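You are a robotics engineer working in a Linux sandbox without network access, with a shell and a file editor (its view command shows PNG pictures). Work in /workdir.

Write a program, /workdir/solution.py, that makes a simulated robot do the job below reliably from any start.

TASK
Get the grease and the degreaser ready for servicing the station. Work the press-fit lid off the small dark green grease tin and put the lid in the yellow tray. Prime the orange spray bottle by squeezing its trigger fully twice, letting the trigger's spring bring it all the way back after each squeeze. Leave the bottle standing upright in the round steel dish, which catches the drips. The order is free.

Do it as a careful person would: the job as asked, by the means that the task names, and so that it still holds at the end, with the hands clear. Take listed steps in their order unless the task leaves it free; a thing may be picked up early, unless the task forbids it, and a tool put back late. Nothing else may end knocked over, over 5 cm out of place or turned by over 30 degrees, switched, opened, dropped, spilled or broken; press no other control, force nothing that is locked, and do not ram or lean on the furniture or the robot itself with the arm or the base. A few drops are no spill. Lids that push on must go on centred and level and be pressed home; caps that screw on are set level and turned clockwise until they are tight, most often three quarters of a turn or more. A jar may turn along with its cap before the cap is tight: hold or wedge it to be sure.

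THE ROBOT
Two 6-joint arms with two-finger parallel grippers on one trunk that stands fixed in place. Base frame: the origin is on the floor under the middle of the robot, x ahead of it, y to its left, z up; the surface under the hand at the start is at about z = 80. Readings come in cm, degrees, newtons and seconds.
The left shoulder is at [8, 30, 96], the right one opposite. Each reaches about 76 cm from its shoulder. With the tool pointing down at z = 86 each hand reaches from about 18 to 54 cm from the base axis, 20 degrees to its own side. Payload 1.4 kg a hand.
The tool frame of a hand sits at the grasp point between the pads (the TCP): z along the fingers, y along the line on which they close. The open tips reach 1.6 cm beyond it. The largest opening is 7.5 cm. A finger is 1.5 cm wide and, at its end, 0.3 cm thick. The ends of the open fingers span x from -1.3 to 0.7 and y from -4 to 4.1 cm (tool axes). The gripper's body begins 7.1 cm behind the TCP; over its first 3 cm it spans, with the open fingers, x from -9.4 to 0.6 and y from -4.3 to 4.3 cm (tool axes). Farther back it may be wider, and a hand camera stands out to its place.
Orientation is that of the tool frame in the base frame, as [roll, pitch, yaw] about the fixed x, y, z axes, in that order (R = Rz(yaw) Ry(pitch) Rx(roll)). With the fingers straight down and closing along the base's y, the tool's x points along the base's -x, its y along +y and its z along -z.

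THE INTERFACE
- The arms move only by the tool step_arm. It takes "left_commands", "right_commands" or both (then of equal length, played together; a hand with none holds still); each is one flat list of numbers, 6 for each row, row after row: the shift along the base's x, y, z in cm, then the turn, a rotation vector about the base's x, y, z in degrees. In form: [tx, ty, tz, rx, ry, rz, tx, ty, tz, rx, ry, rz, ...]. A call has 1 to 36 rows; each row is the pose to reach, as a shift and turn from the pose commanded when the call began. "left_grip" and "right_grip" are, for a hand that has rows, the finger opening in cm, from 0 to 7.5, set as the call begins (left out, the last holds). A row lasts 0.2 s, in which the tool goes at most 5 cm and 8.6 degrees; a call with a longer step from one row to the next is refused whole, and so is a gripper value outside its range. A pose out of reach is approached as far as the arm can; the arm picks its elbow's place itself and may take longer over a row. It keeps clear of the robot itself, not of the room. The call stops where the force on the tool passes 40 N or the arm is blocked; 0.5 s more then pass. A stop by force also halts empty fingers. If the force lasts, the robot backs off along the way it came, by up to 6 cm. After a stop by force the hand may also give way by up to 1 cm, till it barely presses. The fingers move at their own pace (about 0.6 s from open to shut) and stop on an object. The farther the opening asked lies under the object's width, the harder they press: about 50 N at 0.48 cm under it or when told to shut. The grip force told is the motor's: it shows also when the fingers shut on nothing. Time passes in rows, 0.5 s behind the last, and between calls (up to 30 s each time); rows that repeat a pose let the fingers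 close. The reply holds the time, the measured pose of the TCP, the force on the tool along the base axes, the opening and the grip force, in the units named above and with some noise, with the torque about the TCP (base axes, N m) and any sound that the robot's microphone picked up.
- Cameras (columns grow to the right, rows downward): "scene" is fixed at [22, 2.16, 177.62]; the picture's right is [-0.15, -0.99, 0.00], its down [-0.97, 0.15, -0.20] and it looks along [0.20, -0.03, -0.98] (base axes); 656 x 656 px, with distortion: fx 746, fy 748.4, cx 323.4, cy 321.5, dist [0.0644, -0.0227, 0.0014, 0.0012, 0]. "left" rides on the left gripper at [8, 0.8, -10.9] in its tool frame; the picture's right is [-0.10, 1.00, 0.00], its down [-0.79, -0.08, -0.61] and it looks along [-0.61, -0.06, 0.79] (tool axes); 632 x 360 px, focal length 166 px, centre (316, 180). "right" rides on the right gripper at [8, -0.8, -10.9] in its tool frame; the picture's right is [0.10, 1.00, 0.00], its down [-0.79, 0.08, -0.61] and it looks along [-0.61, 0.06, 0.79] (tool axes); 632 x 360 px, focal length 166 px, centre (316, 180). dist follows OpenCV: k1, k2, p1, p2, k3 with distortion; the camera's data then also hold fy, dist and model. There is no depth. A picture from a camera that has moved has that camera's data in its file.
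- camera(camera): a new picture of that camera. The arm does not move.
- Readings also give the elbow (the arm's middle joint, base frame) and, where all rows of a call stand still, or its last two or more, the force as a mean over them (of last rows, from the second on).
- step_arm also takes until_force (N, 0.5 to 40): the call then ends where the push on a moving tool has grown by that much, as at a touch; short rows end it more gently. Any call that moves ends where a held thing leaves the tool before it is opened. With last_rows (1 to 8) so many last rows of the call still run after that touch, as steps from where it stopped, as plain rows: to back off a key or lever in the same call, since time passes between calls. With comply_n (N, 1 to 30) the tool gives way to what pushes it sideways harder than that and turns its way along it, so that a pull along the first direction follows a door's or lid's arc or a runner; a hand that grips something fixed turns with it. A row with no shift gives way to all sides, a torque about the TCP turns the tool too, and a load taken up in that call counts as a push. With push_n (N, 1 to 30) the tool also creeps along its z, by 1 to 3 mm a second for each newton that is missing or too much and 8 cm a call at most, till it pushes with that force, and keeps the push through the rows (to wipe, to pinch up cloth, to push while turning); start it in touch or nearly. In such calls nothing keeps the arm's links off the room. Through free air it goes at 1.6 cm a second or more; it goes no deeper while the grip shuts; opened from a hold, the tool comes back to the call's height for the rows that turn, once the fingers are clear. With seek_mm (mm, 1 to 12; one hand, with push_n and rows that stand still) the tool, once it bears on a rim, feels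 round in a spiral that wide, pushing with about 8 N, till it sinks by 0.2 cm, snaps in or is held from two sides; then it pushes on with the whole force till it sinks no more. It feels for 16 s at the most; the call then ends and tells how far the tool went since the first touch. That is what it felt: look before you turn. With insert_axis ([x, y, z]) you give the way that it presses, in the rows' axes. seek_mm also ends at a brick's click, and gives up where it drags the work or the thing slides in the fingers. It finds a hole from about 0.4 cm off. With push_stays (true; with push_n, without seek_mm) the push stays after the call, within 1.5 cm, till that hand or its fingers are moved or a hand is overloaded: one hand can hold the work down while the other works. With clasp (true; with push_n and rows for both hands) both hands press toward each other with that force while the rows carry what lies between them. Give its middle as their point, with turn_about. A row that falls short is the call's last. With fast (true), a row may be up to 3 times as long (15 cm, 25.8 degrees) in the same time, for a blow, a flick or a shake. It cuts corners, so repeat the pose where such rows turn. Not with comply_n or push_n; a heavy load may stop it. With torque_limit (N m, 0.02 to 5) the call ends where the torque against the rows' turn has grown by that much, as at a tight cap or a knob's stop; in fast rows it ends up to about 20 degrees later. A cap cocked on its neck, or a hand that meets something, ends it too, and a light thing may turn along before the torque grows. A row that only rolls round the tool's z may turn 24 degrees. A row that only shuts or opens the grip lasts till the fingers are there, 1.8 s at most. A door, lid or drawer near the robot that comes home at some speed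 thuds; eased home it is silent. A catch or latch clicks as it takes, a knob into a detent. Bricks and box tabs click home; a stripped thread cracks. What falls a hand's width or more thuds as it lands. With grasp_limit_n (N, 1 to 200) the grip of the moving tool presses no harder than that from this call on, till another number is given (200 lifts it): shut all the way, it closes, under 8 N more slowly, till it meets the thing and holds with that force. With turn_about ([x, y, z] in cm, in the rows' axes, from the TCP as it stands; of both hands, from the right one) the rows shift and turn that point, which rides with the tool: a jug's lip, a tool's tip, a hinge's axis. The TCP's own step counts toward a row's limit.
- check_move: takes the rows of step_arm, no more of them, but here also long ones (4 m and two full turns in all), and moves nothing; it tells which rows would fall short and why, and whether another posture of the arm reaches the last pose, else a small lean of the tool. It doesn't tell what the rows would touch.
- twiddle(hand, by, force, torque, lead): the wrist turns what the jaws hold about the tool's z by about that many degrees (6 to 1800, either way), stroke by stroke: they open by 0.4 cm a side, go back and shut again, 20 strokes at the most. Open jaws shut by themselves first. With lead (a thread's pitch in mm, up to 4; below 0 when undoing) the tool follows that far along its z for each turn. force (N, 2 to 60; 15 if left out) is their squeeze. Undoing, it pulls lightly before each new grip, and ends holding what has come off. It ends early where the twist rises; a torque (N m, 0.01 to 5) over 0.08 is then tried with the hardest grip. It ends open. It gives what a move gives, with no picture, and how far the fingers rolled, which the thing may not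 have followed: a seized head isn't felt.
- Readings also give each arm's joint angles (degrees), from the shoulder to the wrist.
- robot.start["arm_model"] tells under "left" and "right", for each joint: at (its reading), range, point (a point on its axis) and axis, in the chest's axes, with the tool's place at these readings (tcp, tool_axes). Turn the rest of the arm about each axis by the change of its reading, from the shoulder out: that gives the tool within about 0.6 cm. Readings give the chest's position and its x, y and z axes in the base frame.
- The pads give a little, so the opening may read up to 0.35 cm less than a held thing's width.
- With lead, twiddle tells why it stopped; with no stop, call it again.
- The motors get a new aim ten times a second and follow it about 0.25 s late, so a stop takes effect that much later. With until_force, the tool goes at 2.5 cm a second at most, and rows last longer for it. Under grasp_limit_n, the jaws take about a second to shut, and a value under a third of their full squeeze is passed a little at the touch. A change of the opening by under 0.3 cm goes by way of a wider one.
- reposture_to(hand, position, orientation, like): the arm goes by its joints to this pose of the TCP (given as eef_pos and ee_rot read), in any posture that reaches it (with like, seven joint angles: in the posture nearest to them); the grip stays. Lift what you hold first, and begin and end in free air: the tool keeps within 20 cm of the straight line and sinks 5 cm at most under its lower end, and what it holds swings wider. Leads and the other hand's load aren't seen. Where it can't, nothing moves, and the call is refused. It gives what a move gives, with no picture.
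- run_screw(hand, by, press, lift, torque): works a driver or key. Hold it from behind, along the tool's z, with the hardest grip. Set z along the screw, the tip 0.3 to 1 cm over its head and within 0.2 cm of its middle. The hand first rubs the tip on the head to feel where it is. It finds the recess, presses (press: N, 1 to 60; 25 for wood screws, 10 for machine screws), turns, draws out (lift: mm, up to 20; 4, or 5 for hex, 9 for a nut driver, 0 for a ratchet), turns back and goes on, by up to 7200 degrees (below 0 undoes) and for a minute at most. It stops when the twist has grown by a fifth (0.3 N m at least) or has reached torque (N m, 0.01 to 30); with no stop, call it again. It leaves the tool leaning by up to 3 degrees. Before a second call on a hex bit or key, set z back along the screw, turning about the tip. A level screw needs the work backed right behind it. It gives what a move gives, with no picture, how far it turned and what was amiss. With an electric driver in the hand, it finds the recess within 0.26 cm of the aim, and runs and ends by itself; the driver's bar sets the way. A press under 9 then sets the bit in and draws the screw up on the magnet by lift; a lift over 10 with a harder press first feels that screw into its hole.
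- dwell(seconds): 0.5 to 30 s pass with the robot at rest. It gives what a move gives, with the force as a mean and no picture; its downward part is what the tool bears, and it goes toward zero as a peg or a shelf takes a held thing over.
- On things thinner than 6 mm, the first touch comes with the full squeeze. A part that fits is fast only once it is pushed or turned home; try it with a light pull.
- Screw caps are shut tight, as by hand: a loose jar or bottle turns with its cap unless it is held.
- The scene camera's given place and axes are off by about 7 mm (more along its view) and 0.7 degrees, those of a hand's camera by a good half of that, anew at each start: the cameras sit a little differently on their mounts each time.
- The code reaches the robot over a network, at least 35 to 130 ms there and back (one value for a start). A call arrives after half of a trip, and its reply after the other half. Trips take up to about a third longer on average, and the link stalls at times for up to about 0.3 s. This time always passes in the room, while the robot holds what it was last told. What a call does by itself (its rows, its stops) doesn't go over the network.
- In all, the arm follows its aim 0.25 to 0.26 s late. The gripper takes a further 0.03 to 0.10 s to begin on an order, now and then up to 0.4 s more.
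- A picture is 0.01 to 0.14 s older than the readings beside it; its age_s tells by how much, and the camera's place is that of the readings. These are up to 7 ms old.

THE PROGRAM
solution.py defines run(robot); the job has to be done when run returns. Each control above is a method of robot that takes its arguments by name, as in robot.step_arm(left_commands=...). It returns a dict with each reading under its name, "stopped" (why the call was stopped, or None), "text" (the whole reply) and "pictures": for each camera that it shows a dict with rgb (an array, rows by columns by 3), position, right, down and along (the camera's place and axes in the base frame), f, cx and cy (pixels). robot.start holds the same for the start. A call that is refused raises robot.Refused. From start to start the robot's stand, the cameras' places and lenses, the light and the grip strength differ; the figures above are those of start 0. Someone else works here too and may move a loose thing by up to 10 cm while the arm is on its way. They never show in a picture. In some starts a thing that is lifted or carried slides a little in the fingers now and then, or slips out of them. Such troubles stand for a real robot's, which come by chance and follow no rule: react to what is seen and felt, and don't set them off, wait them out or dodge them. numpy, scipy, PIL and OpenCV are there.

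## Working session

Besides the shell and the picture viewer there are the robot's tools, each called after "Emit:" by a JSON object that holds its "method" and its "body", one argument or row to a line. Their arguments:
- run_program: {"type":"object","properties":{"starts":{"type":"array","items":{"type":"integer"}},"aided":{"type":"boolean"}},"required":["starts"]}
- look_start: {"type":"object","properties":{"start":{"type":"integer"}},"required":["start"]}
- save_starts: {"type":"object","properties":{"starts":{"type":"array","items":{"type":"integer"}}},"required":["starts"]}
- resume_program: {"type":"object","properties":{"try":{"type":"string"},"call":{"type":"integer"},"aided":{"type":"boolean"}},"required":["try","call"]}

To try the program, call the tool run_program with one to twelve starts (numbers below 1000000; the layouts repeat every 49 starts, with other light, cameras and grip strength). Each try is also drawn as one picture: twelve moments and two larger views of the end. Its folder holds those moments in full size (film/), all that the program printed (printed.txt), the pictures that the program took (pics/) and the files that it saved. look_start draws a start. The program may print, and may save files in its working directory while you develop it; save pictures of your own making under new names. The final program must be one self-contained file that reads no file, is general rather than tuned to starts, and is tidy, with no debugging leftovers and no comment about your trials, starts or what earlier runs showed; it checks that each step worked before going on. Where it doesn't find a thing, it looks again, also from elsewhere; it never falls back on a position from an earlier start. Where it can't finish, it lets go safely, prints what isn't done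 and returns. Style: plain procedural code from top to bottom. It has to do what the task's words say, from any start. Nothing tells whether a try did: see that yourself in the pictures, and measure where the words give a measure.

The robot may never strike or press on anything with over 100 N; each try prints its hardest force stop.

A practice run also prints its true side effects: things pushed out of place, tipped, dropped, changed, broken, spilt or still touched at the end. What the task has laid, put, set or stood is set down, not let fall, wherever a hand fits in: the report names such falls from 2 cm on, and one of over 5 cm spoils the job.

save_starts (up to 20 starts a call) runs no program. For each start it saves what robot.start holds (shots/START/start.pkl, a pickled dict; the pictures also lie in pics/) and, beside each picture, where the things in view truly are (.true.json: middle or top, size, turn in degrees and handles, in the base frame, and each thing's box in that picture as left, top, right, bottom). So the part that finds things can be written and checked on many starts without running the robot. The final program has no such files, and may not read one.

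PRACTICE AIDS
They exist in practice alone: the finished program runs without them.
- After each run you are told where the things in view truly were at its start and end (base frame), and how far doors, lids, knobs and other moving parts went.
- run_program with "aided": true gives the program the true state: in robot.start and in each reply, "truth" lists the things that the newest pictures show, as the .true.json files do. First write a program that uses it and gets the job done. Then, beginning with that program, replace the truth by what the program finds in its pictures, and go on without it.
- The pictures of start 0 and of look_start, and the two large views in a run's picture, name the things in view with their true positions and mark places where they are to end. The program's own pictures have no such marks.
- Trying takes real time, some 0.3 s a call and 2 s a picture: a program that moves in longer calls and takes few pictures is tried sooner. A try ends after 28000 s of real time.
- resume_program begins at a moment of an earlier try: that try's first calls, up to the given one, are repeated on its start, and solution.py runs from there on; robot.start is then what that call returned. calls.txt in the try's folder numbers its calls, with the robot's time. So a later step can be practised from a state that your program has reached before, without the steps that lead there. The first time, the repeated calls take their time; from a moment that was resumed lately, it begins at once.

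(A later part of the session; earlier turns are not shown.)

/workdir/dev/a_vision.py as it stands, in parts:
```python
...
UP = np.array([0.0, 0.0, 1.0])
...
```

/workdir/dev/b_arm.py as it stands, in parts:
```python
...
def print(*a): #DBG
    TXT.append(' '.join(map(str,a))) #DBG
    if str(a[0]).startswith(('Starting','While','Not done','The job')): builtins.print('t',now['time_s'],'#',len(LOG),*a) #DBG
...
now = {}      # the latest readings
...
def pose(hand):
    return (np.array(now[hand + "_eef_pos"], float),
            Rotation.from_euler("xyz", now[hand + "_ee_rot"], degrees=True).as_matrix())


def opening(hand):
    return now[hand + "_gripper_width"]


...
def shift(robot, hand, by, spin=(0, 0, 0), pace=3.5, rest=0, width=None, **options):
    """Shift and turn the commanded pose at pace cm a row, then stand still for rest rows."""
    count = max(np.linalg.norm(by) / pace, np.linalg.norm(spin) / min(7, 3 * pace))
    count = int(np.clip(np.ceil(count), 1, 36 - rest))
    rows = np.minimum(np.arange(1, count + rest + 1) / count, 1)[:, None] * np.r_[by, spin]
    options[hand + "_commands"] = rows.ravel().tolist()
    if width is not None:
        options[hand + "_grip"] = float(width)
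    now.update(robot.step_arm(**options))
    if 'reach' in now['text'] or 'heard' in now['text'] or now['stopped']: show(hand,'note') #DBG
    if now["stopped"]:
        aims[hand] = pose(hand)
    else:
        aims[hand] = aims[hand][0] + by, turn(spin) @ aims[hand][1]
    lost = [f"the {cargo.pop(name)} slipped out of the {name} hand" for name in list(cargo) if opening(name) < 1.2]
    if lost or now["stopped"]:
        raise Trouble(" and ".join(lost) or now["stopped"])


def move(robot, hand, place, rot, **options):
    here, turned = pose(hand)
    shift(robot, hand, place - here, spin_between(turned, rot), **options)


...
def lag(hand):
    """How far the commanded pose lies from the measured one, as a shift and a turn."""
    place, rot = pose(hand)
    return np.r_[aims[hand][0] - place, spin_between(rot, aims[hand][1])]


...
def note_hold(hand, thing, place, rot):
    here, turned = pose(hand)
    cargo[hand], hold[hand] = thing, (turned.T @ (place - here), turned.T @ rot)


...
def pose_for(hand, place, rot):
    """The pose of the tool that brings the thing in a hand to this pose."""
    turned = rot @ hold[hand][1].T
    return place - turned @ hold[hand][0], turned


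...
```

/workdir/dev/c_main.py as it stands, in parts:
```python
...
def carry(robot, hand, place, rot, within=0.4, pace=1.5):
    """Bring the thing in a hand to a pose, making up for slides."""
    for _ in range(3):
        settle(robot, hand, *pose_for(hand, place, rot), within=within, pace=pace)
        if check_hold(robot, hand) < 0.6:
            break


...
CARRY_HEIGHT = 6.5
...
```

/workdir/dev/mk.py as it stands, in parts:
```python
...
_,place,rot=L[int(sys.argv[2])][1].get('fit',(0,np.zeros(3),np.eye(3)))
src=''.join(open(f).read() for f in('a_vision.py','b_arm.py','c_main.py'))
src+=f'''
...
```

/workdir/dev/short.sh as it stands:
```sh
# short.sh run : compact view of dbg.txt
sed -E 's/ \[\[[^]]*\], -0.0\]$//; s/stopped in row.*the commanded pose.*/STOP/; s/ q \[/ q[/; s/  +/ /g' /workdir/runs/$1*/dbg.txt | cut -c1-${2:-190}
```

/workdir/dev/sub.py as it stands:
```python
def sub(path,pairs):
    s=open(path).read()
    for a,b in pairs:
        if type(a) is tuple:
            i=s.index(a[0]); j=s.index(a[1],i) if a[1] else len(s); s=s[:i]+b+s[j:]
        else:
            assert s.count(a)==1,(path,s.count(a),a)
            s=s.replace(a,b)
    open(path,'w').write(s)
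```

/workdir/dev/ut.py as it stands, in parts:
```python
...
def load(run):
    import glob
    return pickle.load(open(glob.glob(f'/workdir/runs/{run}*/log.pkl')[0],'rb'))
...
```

Emit:
{"method": "run_program", "body": {
  "starts": [4,9,11,15,18,19,20,22],
  "aided": true
}}

```text
start 4: the program ran to its end; ended at 314 s after 286 calls; force stops 0; side effects: none; picture: runs/024_start4/film.png
truly, at the start (base frame, cm): grease tin middle [53.2, 14.0, 82.5], turned -90.0 degrees; degreaser bottle trigger middle [50.2, 3.9, 98.0], turned to -0.0 degrees (shut 0.0, open 20.0); degreaser bottle middle [50.2, 0.8, 91.2], turned -90.0 degrees; parts dish top [53.0, -16.0, 81.4], turned -90.0 degrees; reject tray middle [51.0, 28.0, 80.6], turned -90.0 degrees; steel parts dish middle [53.0, -16.0, 82.1], turned -90.0 degrees; grease tin lid middle [53.2, 14.0, 84.8], turned -90.0 degrees; spare end cap middle [71.5, 28.7, 80.7], turned -90.0 degrees; wide-bore cylinder body middle [71.4, 45.4, 81.5], turned -136.0 degrees; tray of spare parts middle [76.5, 31.2, 80.6], turned -90.0 degrees; wide-bore cylinder body middle [71.5, 50.7, 81.5], turned 46.0 degrees; tray of empty bodies middle [76.5, 48.0, 80.6], turned -90.0 degrees; wide plastic piston middle [81.4, 33.7, 81.2], turned -90.0 degrees; narrow-bore cylinder body middle [76.7, 50.5, 81.5], turned -116.0 degrees; wide-bore cylinder body middle [81.4, 40.5, 81.5], turned -115.0 degrees
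truly, at the end (base frame, cm): grease tin middle [53.6, 14.7, 82.5], turned -91.0 degrees; degreaser bottle trigger middle [52.4, -13.6, 99.4], turned to -0.0 degrees (shut 0.0, open 20.0); degreaser bottle middle [52.8, -16.7, 92.6], turned -83.0 degrees; parts dish top [53.0, -16.0, 81.4], turned -90.0 degrees; grease tin lid middle [51.5, 28.2, 80.8], turned -60.0 degrees; reject tray middle [51.1, 28.3, 80.6], turned -90.0 degrees; steel parts dish middle [53.0, -16.0, 82.1], turned -90.0 degrees
truly, parts that move: degreaser bottle trigger turns from 0 (shut) to 20 (open) degrees: -0 at the start, -0 to 20 on the way, -0 at the end; upper coils slides from 0 (shut) to 8 (open) mm: 0 at the start, 0 to 0 on the way, 0 at the end; spring feeder slide slides from 0 (shut) to 66 (open) mm: 0 at the start, 0 to 0 on the way, 0 at the end
t 264.2 # 69 Starting a step anew: the left camera did not find the tray where it was expected
t 309.8 # 87 The job is done.

start 9: the program ran to its end; ended at 257 s after 232 calls; force stops 0; side effects: none; picture: runs/024_start9/film.png
truly, at the start (base frame, cm): grease tin middle [58.2, 9.0, 82.5], turned -90.0 degrees; degreaser bottle trigger middle [55.2, -1.1, 98.0], turned to -0.0 degrees (shut 0.0, open 20.0); degreaser bottle middle [55.2, -4.2, 91.2], turned -90.0 degrees; parts dish top [58.0, -21.0, 81.4], turned -90.0 degrees; reject tray middle [56.0, 23.0, 80.6], turned -90.0 degrees; steel parts dish middle [58.0, -21.0, 82.1], turned -90.0 degrees; grease tin lid middle [58.2, 9.0, 84.8], turned -90.0 degrees; spare end cap middle [76.5, 28.7, 80.7], turned -90.0 degrees; wide-bore cylinder body middle [76.6, 35.5, 81.5], turned 82.0 degrees; spare end cap middle [76.5, 23.7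, 80.7], turned -90.0 degrees; wide-bore cylinder body middle [76.4, 40.4, 81.5], turned -136.0 degrees; wide-bore cylinder body middle [76.5, 45.7, 81.5], turned 46.0 degrees; upper coils middle [81.5, 27.5, 81.7], slid to 0.0 (shut 0.0, open 0.8); coil spring middle [81.5, 27.5, 80.9], turned -12.0 degrees; upper coils middle [81.2, 22.5, 81.7], slid to 0.0 (shut 0.0, open 0.8); wide-bore cylinder body middle [76.5, 50.3, 81.5], turned -99.0 degrees
truly, at the end (base frame, cm): grease tin middle [58.8, 8.7, 82.5], turned -121.0 degrees; degreaser bottle trigger middle [56.8, -17.2, 99.4], turned to -0.0 degrees (shut 0.0, open 20.0); degreaser bottle middle [57.4, -20.2, 92.6], turned -78.0 degrees; grease tin lid middle [55.6, 22.8, 80.8], turned -60.0 degrees; reject tray middle [56.0, 23.0, 80.6], turned -90.0 degrees; steel parts dish middle [58.0, -21.0, 82.1], turned -90.0 degrees
truly, parts that move: degreaser bottle trigger turns from 0 (shut) to 20 (open) degrees: -0 at the start, -0 to 20 on the way, -0 at the end; upper coils slides from 0 (shut) to 8 (open) mm: 0 at the start, 0 to 0 on the way, 0 at the end; spring feeder slide slides from 0 (shut) to 66 (open) mm: 0 at the start, 0 to 0 on the way, 0 at the end
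t 252.9 # 75 The job is done.

start 11: the program ran to its end; ended at 209 s after 143 calls; force stops 0; side effects: cleaner tipped; picture: runs/024_start11/film.png
truly, at the start (base frame, cm): grease tin middle [53.2, 9.0, 82.5], turned -90.0 degrees; degreaser bottle trigger middle [50.2, -1.1, 98.0], turned to -0.0 degrees (shut 0.0, open 20.0); degreaser bottle middle [50.2, -4.2, 91.2], turned -90.0 degrees; parts dish top [53.0, -21.0, 81.4], turned -90.0 degrees; reject tray middle [51.0, 23.0, 80.6], turned -90.0 degrees; steel parts dish middle [53.0, -21.0, 82.1], turned -90.0 degrees; grease tin lid middle [53.2, 9.0, 84.8], turned -90.0 degrees; spare end cap middle [71.5, 28.7, 80.7], turned -90.0 degrees; wide-bore cylinder body middle [71.6, 35.5, 81.5], turned 82.0 degrees; spare end cap middle [71.5, 23.7, 80.7], turned -90.0 degrees; wide-bore cylinder body middle [71.4, 40.4, 81.5], turned -136.0 degrees; wide-bore cylinder body middle [71.5, 45.7, 81.5], turned 46.0 degrees; upper coils middle [76.5, 29.9, 81.7], slid to 0.0 (shut 0.0, open 0.8); upper coils middle [76.5, 27.5, 81.7], slid to 0.0 (shut 0.0, open 0.8); coil spring middle [76.5, 29.9, 80.9], turned 153.0 degrees; coil spring middle [76.5, 27.5, 80.9], turned -12.0 degrees
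truly, at the end (base frame, cm): grease tin middle [53.2, 9.0, 82.5], turned -90.0 degrees; degreaser bottle trigger middle [63.7, 8.9, 81.9], turned to -0.0 degrees (shut 0.0, open 20.0); degreaser bottle middle [61.0, 2.0, 82.3], turned -46.0 degrees; parts dish top [53.0, -21.0, 81.4], turned -90.0 degrees; reject tray middle [51.0, 23.0, 80.6], turned -90.0 degrees; steel parts dish middle [53.0, -21.0, 82.1], turned -90.0 degrees; grease tin lid middle [53.2, 9.0, 84.8], turned -90.0 degrees; wide-bore cylinder body middle [71.6, 35.5, 81.5], turned 82.0 degrees; wide-bore cylinder body middle [71.4, 40.4, 81.5], turned -136.0 degrees; spare end cap middle [71.5, 28.7, 80.7], turned -90.0 degrees
truly, parts that move: degreaser bottle trigger turns from 0 (shut) to 20 (open) degrees: -0 at the start, -0 to -0 on the way, -0 at the end; upper coils slides from 0 (shut) to 8 (open) mm: 0 at the start, 0 to 0 on the way, 0 at the end
t 39.8 # 9 Starting a step anew: stopped in row 1 (right hand): the arm was blocked; the commanded pose is now the measured one
t 42.0 # 10 While letting go: the bottle slipped out of the right hand
t 42.7 # 10 While letting go: stopped in row 1 (right hand): the held thing left the tool; the commanded pose is now the measured one
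t 68.1 # 15 Starting a step anew: the bottle was not found
t 86.9 # 21 Starting a step anew: the bottle was not found
t 104.5 # 27 Starting a step anew: the bottle was not found
t 122.9 # 33 Starting a step anew: the bottle was not found
t 140.4 # 39 Starting a step anew: the bottle was not found
t 156.9 # 45 Starting a step anew: the bottle was not found
t 174.5 # 51 Starting a step anew: the bottle was not found
t 192.1 # 57 Starting a step anew: the bottle was not found
t 208.8 # 63 Starting a step anew: the bottle was not found
t 208.8 # 64 Not done: stand the bottle in the dish; squeeze the trigger twice; take the lid off the tin; put the lid in the tray; leave the tin standing in its place

start 15: the program ran to its end; ended at 237 s after 214 calls; force stops 0; side effects: none; picture: runs/024_start15/film.png
truly, at the start (base frame, cm): grease tin middle [58.2, 9.0, 82.5], turned -90.0 degrees; degreaser bottle trigger middle [55.2, -1.1, 98.0], turned to -0.0 degrees (shut 0.0, open 20.0); degreaser bottle middle [55.2, -4.2, 91.2], turned -90.0 degrees; parts dish top [58.0, -21.0, 81.4], turned -90.0 degrees; reject tray middle [56.0, 23.0, 80.6], turned -90.0 degrees; steel parts dish middle [58.0, -21.0, 82.1], turned -90.0 degrees; grease tin lid middle [58.2, 9.0, 84.8], turned -90.0 degrees; spare end cap middle [76.5, 28.7, 80.7], turned -90.0 degrees; wide-bore cylinder body middle [76.6, 35.5, 81.5], turned 82.0 degrees; spare end cap middle [76.5, 23.7, 80.7], turned -90.0 degrees; wide-bore cylinder body middle [76.4, 40.4, 81.5], turned -136.0 degrees; wide-bore cylinder body middle [76.5, 45.7, 81.5], turned 46.0 degrees; upper coils middle [81.5, 29.9, 81.7], slid to 0.0 (shut 0.0, open 0.8); upper coils middle [81.5, 27.5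, 81.7], slid to 0.0 (shut 0.0, open 0.8); coil spring middle [81.5, 29.9, 80.9], turned 153.0 degrees; coil spring middle [81.5, 27.5, 80.9], turned -12.0 degrees
truly, at the end (base frame, cm): grease tin middle [57.8, 8.6, 82.5], turned -64.0 degrees; degreaser bottle trigger middle [59.0, -17.6, 99.4], turned to -0.0 degrees (shut 0.0, open 20.0); degreaser bottle middle [58.8, -20.7, 92.6], turned -94.0 degrees; parts dish top [58.0, -21.0, 81.4], turned -90.0 degrees; reject tray middle [55.5, 22.5, 80.6], turned -91.0 degrees; grease tin lid middle [56.2, 22.7, 80.8], turned -61.0 degrees; steel parts dish middle [58.0, -21.0, 82.1], turned -90.0 degrees
truly, parts that move: degreaser bottle trigger turns from 0 (shut) to 20 (open) degrees: -0 at the start, -0 to 20 on the way, -0 at the end; upper coils slides from 0 (shut) to 8 (open) mm: 0 at the start, 0 to 0 on the way, 0 at the end; spring feeder slide slides from 0 (shut) to 66 (open) mm: 0 at the start, 0 to 0 on the way, 0 at the end
t 189.0 # 51 Starting a step anew: the left camera did not find the tray where it was expected
t 232.3 # 69 The job is done.

start 18: the program ran to its end; ended at 275 s after 238 calls; force stops 0; side effects: none; picture: runs/024_start18/film.png
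truly, at the start (base frame, cm): grease tin middle [48.2, 9.0, 82.5], turned -90.0 degrees; degreaser bottle trigger middle [45.2, -1.1, 98.0], turned to -0.0 degrees (shut 0.0, open 20.0); degreaser bottle middle [45.2, -4.2, 91.2], turned -90.0 degrees; parts dish top [48.0, -21.0, 81.4], turned -90.0 degrees; reject tray middle [46.0, 23.0, 80.6], turned -90.0 degrees; steel parts dish middle [48.0, -21.0, 82.1], turned -90.0 degrees; grease tin lid middle [48.2, 9.0, 84.8], turned -90.0 degrees; spare end cap middle [66.5, 28.7, 80.7], turned -90.0 degrees; wide-bore cylinder body middle [66.6, 35.5, 81.5], turned 82.0 degrees; spare end cap middle [66.5, 23.7, 80.7], turned -90.0 degrees; wide-bore cylinder body middle [66.4, 40.4, 81.5], turned -136.0 degrees; wide-bore cylinder body middle [66.5, 45.7, 81.5], turned 46.0 degrees; upper coils middle [71.5, 29.9, 81.7], slid to 0.0 (shut 0.0, open 0.8); upper coils middle [71.5, 27.5, 81.7], slid to 0.0 (shut 0.0, open 0.8); coil spring middle [71.5, 29.9, 80.9], turned 153.0 degrees; coil spring middle [71.5, 27.5, 80.9], turned -12.0 degrees
truly, at the end (base frame, cm): grease tin middle [47.4, 7.7, 82.5], turned -67.0 degrees; degreaser bottle trigger middle [48.4, -16.2, 99.4], turned to -0.0 degrees (shut 0.0, open 20.0); degreaser bottle middle [48.6, -19.3, 92.6], turned -86.0 degrees; steel parts dish middle [48.0, -21.0, 82.1], turned -90.0 degrees; grease tin lid middle [46.8, 23.2, 80.8], turned -62.0 degrees; reject tray middle [46.1, 23.4, 80.6], turned -90.0 degrees; wide-bore cylinder body middle [66.6, 35.5, 81.5], turned 82.0 degrees; wide-bore cylinder body middle [66.4, 40.4, 81.5], turned -136.0 degrees; spare end cap middle [66.5, 28.7, 80.7], turned -90.0 degrees; spare end cap middle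 [66.5, 23.7, 80.7], turned -90.0 degrees; wide-bore cylinder body middle [66.5, 45.7, 81.5], turned 46.0 degrees; wide-bore cylinder body middle [66.5, 50.3, 81.5], turned -99.0 degrees; upper coils middle [71.5, 29.9, 81.7], slid to 0.0 (shut 0.0, open 0.8); narrow-bore cylinder body middle [71.6, 35.3, 81.5], turned -42.0 degrees; upper coils middle [71.5, 27.5, 81.7], slid to 0.0 (shut 0.0, open 0.8); coil spring middle [71.5, 29.9, 80.9], turned 153.0 degrees
truly, parts that move: degreaser bottle trigger turns from 0 (shut) to 20 (open) degrees: -0 at the start, -0 to 20 on the way, -0 at the end; upper coils slides from 0 (shut) to 8 (open) mm: 0 at the start, 0 to 0 on the way, 0 at the end; spring feeder slide slides from 0 (shut) to 66 (open) mm: 0 at the start, 0 to 0 on the way, 0 at the end
t 50.9 # 13 Starting a step anew: stopped in row 2 (right hand): the arm was blocked; the commanded pose is now the measured one
t 52.8 # 14 While letting go: stopped in row 3 (right hand): the arm was blocked; the commanded pose is now the measured one
t 63.7 # 16 While letting go: stopped in row 4 (right hand): the arm was blocked; the commanded pose is now the measured one
t 269.9 # 75 The job is done.

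start 19: the program ran to its end; ended at 257 s after 244 calls; force stops 0; side effects: none; picture: runs/024_start19/film.png
truly, at the start (base frame, cm): grease tin middle [53.2, 4.0, 82.5], turned -90.0 degrees; degreaser bottle trigger middle [50.2, -6.1, 98.0], turned to -0.0 degrees (shut 0.0, open 20.0); degreaser bottle middle [50.2, -9.2, 91.2], turned -90.0 degrees; parts dish top [53.0, -26.0, 81.4], turned -90.0 degrees; steel parts dish middle [53.0, -26.0, 82.1], turned -90.0 degrees; reject tray middle [51.0, 18.0, 80.6], turned -90.0 degrees; grease tin lid middle [53.2, 4.0, 84.8], turned -90.0 degrees; wide-bore cylinder body middle [71.6, 30.5, 81.5], turned 82.0 degrees; wide-bore cylinder body middle [71.4, 35.4, 81.5], turned -136.0 degrees; spare end cap middle [71.5, 23.7, 80.7], turned -90.0 degrees; wide-bore cylinder body middle [71.5, 40.7, 81.5], turned 46.0 degrees; spare end cap middle [71.5, 18.7, 80.7], turned -90.0 degrees; wide-bore cylinder body middle [71.5, 45.3, 81.5], turned -99.0 degrees; narrow-bore cylinder body middle [76.6, 30.3, 81.5], turned -42.0 degrees; upper coils middle [76.5, 24.9, 81.7], slid to 0.0 (shut 0.0, open 0.8); narrow-bore cylinder body middle [76.5, 35.6, 81.5], turned 164.0 degrees
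truly, at the end (base frame, cm): grease tin middle [54.1, 5.8, 82.5], turned -99.0 degrees; degreaser bottle trigger middle [51.6, -23.3, 99.4], turned to -0.0 degrees (shut 0.0, open 20.0); degreaser bottle middle [53.0, -26.0, 92.6], turned -63.0 degrees; steel parts dish middle [53.0, -26.0, 82.1], turned -90.0 degrees; reject tray middle [50.8, 17.5, 80.6], turned -90.0 degrees; grease tin lid middle [51.5, 17.4, 80.8], turned -63.0 degrees; wide-bore cylinder body middle [71.4, 35.4, 81.5], turned -136.0 degrees
truly, parts that move: degreaser bottle trigger turns from 0 (shut) to 20 (open) degrees: -0 at the start, -0 to 20 on the way, -0 at the end; upper coils slides from 0 (shut) to 8 (open) mm: 0 at the start, 0 to 0 on the way, 0 at the end; spring feeder slide slides from 0 (shut) to 66 (open) mm: 0 at the start, 0 to 0 on the way, 0 at the end
t 207.9 # 56 Starting a step anew: the left camera did not find the tray where it was expected
t 252.9 # 74 The job is done.

start 20: the program ran to its end; ended at 230 s after 219 calls; force stops 0; side effects: none; picture: runs/024_start20/film.png
truly, at the start (base frame, cm): grease tin middle [48.2, 4.0, 82.5], turned -90.0 degrees; degreaser bottle trigger middle [45.2, -6.1, 98.0], turned to -0.0 degrees (shut 0.0, open 20.0); degreaser bottle middle [45.2, -9.2, 91.2], turned -90.0 degrees; parts dish top [48.0, -26.0, 81.4], turned -90.0 degrees; steel parts dish middle [48.0, -26.0, 82.1], turned -90.0 degrees; reject tray middle [46.0, 18.0, 80.6], turned -90.0 degrees; grease tin lid middle [48.2, 4.0, 84.8], turned -90.0 degrees; wide-bore cylinder body middle [66.6, 30.5, 81.5], turned 82.0 degrees; wide-bore cylinder body middle [66.4, 35.4, 81.5], turned -136.0 degrees; spare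 end cap middle [66.5, 23.7, 80.7], turned -90.0 degrees; wide-bore cylinder body middle [66.5, 40.7, 81.5], turned 46.0 degrees; spare end cap middle [66.5, 18.7, 80.7], turned -90.0 degrees; wide-bore cylinder body middle [66.5, 45.3, 81.5], turned -99.0 degrees; narrow-bore cylinder body middle [71.6, 30.3, 81.5], turned -42.0 degrees; upper coils middle [71.5, 24.9, 81.7], slid to 0.0 (shut 0.0, open 0.8); coil spring middle [71.5, 24.9, 80.9], turned 153.0 degrees
truly, at the end (base frame, cm): grease tin middle [49.1, 5.0, 82.5], turned -96.0 degrees; degreaser bottle trigger middle [47.0, -21.9, 99.4], turned to -0.0 degrees (shut 0.0, open 20.0); degreaser bottle middle [47.4, -24.9, 92.6], turned -82.0 degrees; steel parts dish middle [48.0, -26.0, 82.1], turned -90.0 degrees; grease tin lid middle [46.6, 18.2, 80.8], turned -66.0 degrees; reject tray middle [46.2, 18.5, 80.6], turned -90.0 degrees; wide-bore cylinder body middle [66.4, 35.4, 81.5], turned -136.0 degrees; wide-bore cylinder body middle [66.6, 30.5, 81.5], turned 82.0 degrees; wide-bore cylinder body middle [66.5, 40.7, 81.5], turned 46.0 degrees; spare end cap middle [66.5, 23.7, 80.7], turned -90.0 degrees; wide-bore cylinder body middle [66.5, 45.3, 81.5], turned -99.0 degrees; spare end cap middle [66.5, 18.7, 80.7], turned -90.0 degrees; narrow-bore cylinder body middle [71.5, 35.6, 81.5], turned 164.0 degrees; narrow-bore cylinder body middle [71.6, 30.3, 81.5], turned -42.0 degrees; narrow-bore cylinder body middle [71.7, 40.5, 81.5], turned -116.0 degrees
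truly, parts that move: degreaser bottle trigger turns from 0 (shut) to 20 (open) degrees: -0 at the start, -0 to 20 on the way, -0 at the end; upper coils slides from 0 (shut) to 8 (open) mm: 0 at the start, 0 to 0 on the way, 0 at the end; spring feeder slide slides from 0 (shut) to 66 (open) mm: 0 at the start, 0 to 0 on the way, 0 at the end
t 225.4 # 71 The job is done.

start 22: the program ran to its end; ended at 227 s after 202 calls; force stops 0; side effects: none; picture: runs/024_start22/film.png
truly, at the start (base frame, cm): grease tin middle [53.2, 14.0, 82.5], turned -90.0 degrees; degreaser bottle trigger middle [50.2, 3.9, 98.0], turned to -0.0 degrees (shut 0.0, open 20.0); degreaser bottle middle [50.2, 0.8, 91.2], turned -90.0 degrees; parts dish top [53.0, -16.0, 81.4], turned -90.0 degrees; reject tray middle [51.0, 28.0, 80.6], turned -90.0 degrees; steel parts dish middle [53.0, -16.0, 82.1], turned -90.0 degrees; grease tin lid middle [53.2, 14.0, 84.8], turned -90.0 degrees; spare end cap middle [71.5, 28.7, 80.7], turned -90.0 degrees; spare end cap middle [71.5, 33.7, 80.7], turned -90.0 degrees; wide-bore cylinder body middle [71.6, 40.5, 81.5], turned 82.0 degrees; wide-bore cylinder body middle [71.4, 45.4, 81.5], turned -136.0 degrees; upper coils middle [76.2, 27.5, 81.7], slid to 0.0 (shut 0.0, open 0.8); coil spring middle [76.2, 27.5, 80.9], turned 76.0 degrees; upper coils middle [76.5, 32.5, 81.7], slid to 0.0 (shut 0.0, open 0.8); upper coils middle [76.7, 30.0, 81.7], slid to 0.0 (shut 0.0, open 0.8); coil spring middle [76.5, 32.5, 80.9], turned -12.0 degrees
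truly, at the end (base frame, cm): grease tin middle [52.7, 14.6, 82.5], turned -94.0 degrees; degreaser bottle trigger middle [53.1, -12.0, 99.4], turned to -0.0 degrees (shut 0.0, open 20.0); degreaser bottle middle [53.2, -15.1, 92.6], turned -89.0 degrees; grease tin lid middle [50.7, 28.3, 80.8], turned -59.0 degrees; reject tray middle [51.0, 28.0, 80.6], turned -90.0 degrees; steel parts dish middle [53.0, -16.0, 82.1], turned -90.0 degrees; spare end cap middle [71.5, 33.7, 80.7], turned -90.0 degrees
truly, parts that move: degreaser bottle trigger turns from 0 (shut) to 20 (open) degrees: -0 at the start, -0 to 20 on the way, -0 at the end; upper coils slides from 0 (shut) to 8 (open) mm: 0 at the start, 0 to 0 on the way, 0 at the end; spring feeder slide slides from 0 (shut) to 66 (open) mm: 0 at the start, 0 to 0 on the way, 0 at the end
t 222.4 # 67 The job is done.
```

```bash
cd /workdir/dev; python3 t_sum.py 024
```

```text
024_start4 trig [0, 20, 0, 20, 0] 4.58c 4.29c | r3.25 l4.55 r4.35 l4.59 | pull 4 | gap -0.1..1.6 lean 24..30 lens 1.2 | up  83.2 24 | lid  81.6 3 | low 0.44 reach 0
024_start9 trig [0, 20, 0, 20, 0] 4.91c 4.95c | r3.25 l4.59 r4.38 | pull 5 | gap 0.0..0.6 lean 27..31 lens 1.1 | up  83.3 29 | lid  81.7 7 | low 0.57 reach 1
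024_start11 trig [0] | r3.26 | pull 0  lens 7.4 | up | lid | low 0.63 reach 0
024_start15 trig [0, 20, 0, 20, 0] 4.8c 4.78c | r3.25 l4.62 r4.35 | pull 3 | gap -0.1..1.1 lean 27..31 lens 2.2 | up  83.3 31 | lid  81.8 2 | low 0.40 reach 1
024_start18 trig [0, 20, 0, 20, 0] 4.84c 4.84c | r3.26 l4.58 r4.36 | pull 4 | gap -0.0..1.5 lean 28..37 lens 1.9 | up  83.3 34 | lid  81.6 2 | low 0.57 reach 7
024_start19 trig [0, 20, 0, 20, 0] 4.76c 5.18c | r3.28 l4.59 r4.38 | pull 4 | gap -0.1..0.2 lean 27..30 lens 1.4 | up  82.5 0 | lid  81.1 5 | low 0.43 reach 0
024_start20 trig [0, 20, 0, 20, 0] 4.77c 4.78c | r3.25 l4.6 r4.38 | pull 5 | gap -0.1..1.8 lean 28..34 lens 0.6 | up  82.5 0 | lid  81.7 2 | low 0.56 reach 1
024_start22 trig [0, 20, 0, 20, 0] 4.77c 4.6c | r3.26 l4.61 r4.34 | pull 5 | gap -0.0..0.8 lean 28..34 lens 1.3 | up  83.3 31 | lid  81.8 4 | low 0.59 reach 0
```

```bash
cd /workdir/dev; sh short.sh 024_start11 230 | sed -n 9,28p; echo; sh short.sh 024_start18 230 | sed -n 13,34p; sed -n 22,40p ../runs/024_start11/calls.txt | tr '\n' ';'
```

```text
see#6 t 24.8 r bottle [49.9 -4.27 81.27] [ 1.5 -1.91] 102 | 0.66 d 0.3 tip [ 0.15 0.07 15.46] w 4.21 [[50.2, -4.2, 91.2], -90.0, 0]
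see#7 t 29.1 r bottle [49.96 -4.27 81.32] [ 2.82 -1.93] 97 | 0.63 d 0.1 tip [ 0.08 -0.69 15.3 ] w 4.21 [[50.6, -4.2, 91.3], -89.0, 2]
grip r t 32.2 p [49.8, -4.79, 96.55] F [-1.8, -0.1, -0.4] w 3.26 32.5 q[40, 23, 131, -65, 125, 2] 
see#8 t 32.2 r bottle [49.9 -4.36 81.33] [ 2.63 -1.33] 102 | 0.71 d 0.4 tip [-0.09 -0.79 15.29] w 3.26 [[50.5, -4.1, 91.3], -88.0, 2]
note r t 39.8 p [48.88, -5.02, 99.24] F [-0.6, -0.4, -2.1] w 3.26 32.8 q[40, 13, 128, -44, 122, 2] STOP
Starting a step anew: STOP
 l t 39.8 p [31.24, 34.02, 99.12] F [0.2, -0.1, -0.2] w 7.48 0.0 q[-10, -17, 117, 55, 86, -9] STOP
 r t 39.8 p [48.88, -5.02, 99.24] F [-0.6, -0.4, -2.1] w 3.26 32.8 q[40, 13, 128, -44, 122, 2] STOP
('degreaser bottle', [[49.0, -4.7, 93.8], -86.0, 9]) ('grease tin', [[53.2, 9.0, 82.5], -90.0, 0]) ('grease tin lid', [[53.2, 9.0, 84.8], -90.0, 0])
note r t 42.0 p [49.99, -3.99, 102.5] F [-1.7, -1.8, 1.7] w 0.0 18.3 q[41, 18, 129, -67, 123, 2] STOP
While letting go: the bottle slipped out of the right hand
note r t 42.7 p [49.99, -4.03, 102.46] F [-1.2, -0.5, -0.2] w 0.0 18.2 q[41, 18, 130, -67, 123, 2] STOP
While letting go: STOP
find#10 dish 0.75 [ 53.5 -20.5 80. ] 0.0 [[53.0, -21.0, 82.1], -90.0, 0]
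find#11 bottle 0.40 [46.58 18.28 80. ] 257 0.53 [58.47 -1.64 80. ] 79 [[61.0, 2.0, 82.3], -46.0, 92]
find#12 bottle 0.37 [47.38 23.05 80. ] 240 0.53 [58.47 -1.64 80. ] 79 [[61.0, 2.0, 82.3], -46.0, 92]
find#13 bottle 0.12 [49.45 -0.59 80. ] 322 [[61.0, 2.0, 82.3], -46.0, 92]
find#14 bottle 0.40 [48.34 -4.22 80. ] 28 [[61.0, 2.0, 82.3], -46.0, 92]
Starting a step anew: the bottle was not found
 l t 68.1 p [31.35, 33.76, 99.18] F [2.4, 0.4, 2.3] w 7.48 0.1 q[-9, -17, 117, 55, 86, -8] ['stops so far: 1']

see#9 t 41.5 r bottle [44.3 -2.57 88.52] [-1.06 -5.47] 102 | 0.74 d 0.2 tip [-0.03 -0.7 15.56] w 3.26 [[45.2, -3.9, 96.9], -85.0, 1]
watch 0.81 0.81 [ 50. -21.5 80. ] [[48.0, -21.0, 82.1], -90.0, 0]
see#11 t 47.0 r bottle [ 47.57 -17.97 89.37] [ 1.48 -10.29] 99 | 0.76 d 0.1 tip [-0.04 -0.64 15.58] w 3.26 [[48.6, -19.7, 97.6], -91.0, 9]
watch 0.33 0.33 [ 49.5 -21.25 80. ] [[48.0, -21.0, 82.1], -90.0, 0]
note r t 50.9 p [45.8, -21.18, 99.94] F [0.3, 0.2, -2.6] w 3.26 32.6 q[16, -11, 150, -43, 101, 8] STOP
Starting a step anew: STOP
 l t 50.9 p [31.17, 34.12, 99.12] F [-0.1, -0.8, -1.0] w 7.5 0.0 q[-10, -17, 118, 55, 86, -10] STOP
 r t 50.9 p [45.8, -21.18, 99.94] F [0.3, 0.2, -2.6] w 3.26 32.6 q[16, -11, 150, -43, 101, 8] STOP
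('degreaser bottle', [[46.5, -20.6, 93.0], -89.0, 12]) ('grease tin', [[48.2, 9.0, 82.5], -90.0, 0]) ('grease tin lid', [[48.2, 9.0, 84.8], -90.0, 0])
note r t 52.8 p [47.17, -20.89, 99.68] F [-0.1, 0.2, -0.8] w 3.26 32.8 q[16, 1, 154, -68, 102, 6] STOP
While letting go: STOP
see#14 t 53.6 r bottle [ 48.11 -19.08 84.25] [-1.65 -6.29] 91 | 0.72 d 0.2 tip [ 0.04 -0.79 15.63] w 3.26 [[48.8, -20.2, 92.8], -90.0, 3]
see#15 t 60.5 r bottle [ 46.66 -19.48 84.42] [ 3.7 -5.07] 101 | 0.77 d 1.2 tip [ 0.01 -0.87 15.67] w 3.26 [[48.3, -20.3, 92.9], -82.0, 8]
note r t 63.7 p [47.12, -20.84, 99.71] F [0.1, -0.1, 0.1] w 3.26 33.1 q[13, 3, 156, -74, 93, 6] STOP
While letting go: STOP
see#16 t 64.6 r bottle [ 47.4 -19.32 84.31] [ 1.22 -5.25] 103 | 0.71 d 0.4 tip [-0.05 -0.8 15.65] w 3.26 [[48.7, -20.1, 92.9], -84.0, 5]
see#17 t 71.2 r bottle [ 48.27 -19.23 84.47] [-2.22 -6.14] 97 | 0.71 d 0.5 tip [-0.03 -0.84 15.67] w 3.26 [[49.0, -20.2, 92.8], -90.0, 4]
see#18 t 77.5 r bottle [ 48.08 -19.43 84.1 ] [-2.41 -3.1 ] 97 | 0.66 d 0.5 tip [-0.33 -1.12 15.61] w 4.13 [[48.8, -19.7, 92.7], -86.0, 1]
see#19 t 80.3 r bottle [ 47.92 -19.38 84.08] [-1.64 -2.59] 101 | 0.65 d 0.2 tip [-0.4 -1.04 15.6 ] w 4.13 [[48.7, -19.7, 92.7], -86.0, 1]
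see#20 t 83.1 r bottle [ 47.92 -19.33 84.05] [-2.16 -2.53] 101 | 0.68 d 0.1 tip [-0.38 -1.14 15.64] w 4.13 [[48.7, -19.7, 92.6], -86.0, 0]
see#21 t 85.2 r bottle [ 47.91 -19.31 83.93] [-2.64 -3.04] 101 | 0.67 d 0.1 tip [ 0.13 -1.34 15.67] w 4.13 [[48.6, -19.7, 92.6], -86.0, 0]
note r t 91.8 p [41.95, -20.26, 98.52] F [2.9, -0.7, -1.1] w 4.13 0.1 q[22, 1, 168, -87, 106, 5] ['right hand out of reach, approached as far as the arm can: row 1 (row 1: joint 4 at its end (1 is at the shoulder); short by 1.0 cm
22 26.9 s step_arm;23 27.6 s step_arm;24 28.4 s step_arm;25 29.1 s step_arm;26 29.2 s camera;27 32.2 s step_arm;28 32.2 s camera;29 34.3 s step_arm;30 35.5 s step_arm;31 37.4 s step_arm;32 38.4 s step_arm;33 39.8 s step_arm;34 39.9 s camera;35 42.0 s step_arm;36 42.7 s step_arm;37 43.5 s step_arm;38 44.2 s step_arm;39 45.0 s step_arm;40 45.7 s step_arm;
```

```bash
cd /workdir/dev; python3 - <<'EOF'
from sub import sub
sub('b_arm.py',[
('''    lost = [f"the''','''    print('mv',hand[0],now['time_s'],'n',count,'by',np.array(by,float),np.round(spin,1),'lag',lag(hand).round(1),'p',pose(hand)[0],'q',np.round(np.array(now[hand+'_joint angles'])[[0,1,3,4,5,6]],1).tolist(),'w',opening(hand)) #DBG
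    lost = [f"the''')])
EOF
sed -i 's#/dbg.txt | cut#/dbg.txt | grep -v "^mv" | cut#' short.sh
cat > x_lift.py <<'EOF'
def body(robot,place,rot):
    L=pickle.load(open('/workdir/dev/tmp.pkl','rb')) if 0 else None
    p0,r0=np.array(P0),np.array(R0)
    note_hold('right','bottle',place,rot)
    try:
        for height in (1.5, 3):
            move(robot, "right", *pose_for("right", p0 + height * UP, r0), pace=1)
        carry(robot, "right", p0 + CARRY_HEIGHT * UP, r0, within=0.5, pace=1)
        carry(robot, "right", p0 + CARRY_HEIGHT * UP+[3,-17,0], r0, within=0.5)
        move(robot, "right", *pose_for("right", p0 + 3.9 * UP+[3,-17,0], r0), pace=0.8)
        carry(robot, "right", p0 + 2.4 * UP+[3,-17,0], r0, within=0.3, pace=0.5)
    finally:
        for t in TXT: builtins.print(t[:200])
EOF
python3 - <<'EOF'
from ut import *
L=load('024_start11'); _,p,r=L[5][1]['fit']; print(p)
open('x_lift.py','a').write(f'P0={p.tolist()}\nR0={r.tolist()}\n')
EOF
python3 mk.py 024_start11 8 x_lift.py
```

```text
[49.68 -4.05 81.36]
call 28
```

Emit:
{"method": "resume_program", "body": {
  "try": "024_start11",
  "call": 28,
  "aided": true
}}

```text
start 11: the program ran to its end; ended at 49 s after 14 calls; force stops 0; side effects: cleaner is still touched; picture: runs/025_start11/film.png
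truly, at the start (base frame, cm): grease tin middle [53.2, 9.0, 82.5], turned -90.0 degrees; degreaser bottle trigger middle [50.2, -1.1, 98.0], turned to -0.0 degrees (shut 0.0, open 20.0); degreaser bottle middle [50.2, -4.2, 91.2], turned -90.0 degrees; parts dish top [53.0, -21.0, 81.4], turned -90.0 degrees; reject tray middle [51.0, 23.0, 80.6], turned -90.0 degrees; steel parts dish middle [53.0, -21.0, 82.1], turned -90.0 degrees; grease tin lid middle [53.2, 9.0, 84.8], turned -90.0 degrees; spare end cap middle [71.5, 28.7, 80.7], turned -90.0 degrees; wide-bore cylinder body middle [71.6, 35.5, 81.5], turned 82.0 degrees; spare end cap middle [71.5, 23.7, 80.7], turned -90.0 degrees; wide-bore cylinder body middle [71.4, 40.4, 81.5], turned -136.0 degrees; wide-bore cylinder body middle [71.5, 45.7, 81.5], turned 46.0 degrees; upper coils middle [76.5, 29.9, 81.7], slid to 0.0 (shut 0.0, open 0.8); upper coils middle [76.5, 27.5, 81.7], slid to 0.0 (shut 0.0, open 0.8); coil spring middle [76.5, 29.9, 80.9], turned 153.0 degrees; coil spring middle [76.5, 27.5, 80.9], turned -12.0 degrees
truly, at the end (base frame, cm): grease tin middle [53.2, 9.0, 82.5], turned -90.0 degrees; degreaser bottle trigger middle [52.9, -17.9, 100.5], turned to -0.0 degrees (shut 0.0, open 20.0); degreaser bottle middle [53.1, -20.6, 93.6], turned -80.0 degrees; parts dish top [53.0, -21.0, 81.4], turned -90.0 degrees; steel parts dish middle [53.0, -21.0, 82.1], turned -90.0 degrees; reject tray middle [51.0, 23.0, 80.6], turned -90.0 degrees; grease tin lid middle [53.2, 9.0, 84.8], turned -90.0 degrees; red disc part middle [86.0, -20.5, 83.9], turned -90.0 degrees; spring feeder slide middle [87.0, -37.4, 82.6], slid to 0.0 (shut 0.0, open 6.6); wide-bore cylinder body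 middle [71.6, 35.5, 81.5], turned 82.0 degrees; wide-bore cylinder body middle [71.4, 40.4, 81.5], turned -136.0 degrees; spare end cap middle [71.5, 28.7, 80.7], turned -90.0 degrees
truly, parts that move: degreaser bottle trigger turns from 0 (shut) to 20 (open) degrees: -0 at the start, -0 to -0 on the way, -0 at the end; upper coils slides from 0 (shut) to 8 (open) mm: 0 at the start, 0 to 0 on the way, 0 at the end; spring feeder slide slides from 0 (shut) to 66 (open) mm: 0 at the start, 0 to 0 on the way, 0 at the end
mv r 33.3 n 2 by [-0.36  0.17  1.53] [ 0.5 -0.6  1.8] lag [-0.   0.1  1.4  1.  -1.3  0.4] p [49.42 -4.76 96.74] q [40.5, 21.6, 131.9, -63.0, 123.2, 2.2] w 3.26
mv r 34.7 n 3 by [-0.    0.13  2.9 ] [ 1.  -1.3  0.4] lag [ 0.5  0.4  4.1  4.1 -5.   0.1] p [48.93 -4.87 96.93] q [40.6, 18.6, 131.7, -56.6, 122.6, 2.2] w 3.26
mv r 36.6 n 7 by [0.49 0.24 6.21] [ 3.1 -3.7 -0.3] lag [ 0.3  0.2  5.9  6.3 -7.7 -0.4] p [ 49.59  -4.43 101.38] q [40.4, 13.4, 126.9, -48.0, 122.3, 2.2] w 3.26
mv r 37.6 n 2 by [-0.17 -0.2   1.76] [ 2.2 -2.7 -0.4] lag [ 0.2  0.1  6.2  7.1 -8.5 -0.2] p [ 49.56  -4.52 102.79] q [40.5, 12.4, 126.8, -49.3, 122.9, 2.1] w 3.26
see#0 t 37.6 r bottle [49.92 -4.07 87.51] [ 1.89 -1.23] 101 | 0.76 d 0.3 tip [-0.05 -0.72 15.32] w 3.26 [[50.3, -3.8, 97.1], -87.0, 2] [[50.4, -0.7, 103.8], -0.0]
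mv r 41.5 n 12 by [  2.82 -17.15   0.35] [0.6 0.1 2.8] lag [ 0.2  0.   5.3  2.  -9.4  0.6] p [ 52.39 -21.63 104.04] q [9.7, 0.1, 137.1, -47.0, 90.7, 8.2] w 3.22
mv r 42.7 n 2 by [-0.01 -0.04 -0.9 ] [-5.4 -1.2  1.4] lag [ 0.4 -0.1  4.8  0.9 -9.2  0.1] p [ 52.17 -21.51 103.61] q [9.2, 0.7, 138.3, -49.3, 87.5, 4.1] w 3.22
mv r 43.4 n 1 by [ 0.21 -0.16 -0.47] [-1.4  0.  -1.3] lag [ 0.4 -0.1  4.7  1.1 -9.1 -0.3] p [ 52.31 -21.77 103.25] q [9.3, 1.3, 138.4, -49.9, 88.5, 2.4] w 3.22
see#1 t 43.4 r bottle [ 51.97 -21.29  87.92] [ 4.52 -1.12] 101 | 0.66 d 0.7 tip [-0.01 -0.7  15.44] w 3.22 [[52.8, -20.9, 97.6], -87.0, 6] [[53.4, -17.9, 104.4], -0.0]
mv r 45.8 n 1 by [ 0.07  0.03 -0.07] [ 0.8 -2.5  3.1] lag [ 0.2 -0.1  4.9  1.1 -9.7  0.1] p [ 52.6  -21.66 102.96] q [7.8, 3.7, 139.3, -55.2, 84.3, 3.4] w 3.22
see#2 t 45.8 r bottle [ 52.62 -20.83  87.64] [ 3.21 -2.27] 100 | 0.67 d 0.1 tip [ 0.04 -0.68 15.45] w 3.22 [[53.2, -20.5, 97.2], -84.0, 5] [[53.4, -17.7, 104.1], -0.0]
mv r 48.1 n 3 by [-0.22 -0.14 -2.38] [-0.3 -1.3  4. ] lag [ 0.2 -0.1  4.9  1.  -9.8  0.5] p [ 52.4  -21.84 100.63] q [5.5, 8.7, 142.3, -64.4, 78.3, 4.0] w 3.22
mv r 49.4 n 4 by [-0.02  0.04 -1.55] [-0.7 -0.2  0.4] lag [ 0.2 -0.   4.8  0.5 -9.9  0.3] p [ 52.39 -21.87  99.18] q [5.1, 12.0, 143.4, -69.0, 77.3, 4.0] w 3.22
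see#3 t 49.4 r bottle [ 52.83 -20.98  83.87] [ 1.49 -2.26] 109 | 0.70 d 0.2 tip [-0.01 -0.71 15.43] w 3.22 [[53.1, -20.6, 93.6], -80.0, 4] [[52.9, -17.9, 100.5], -0.0]
```

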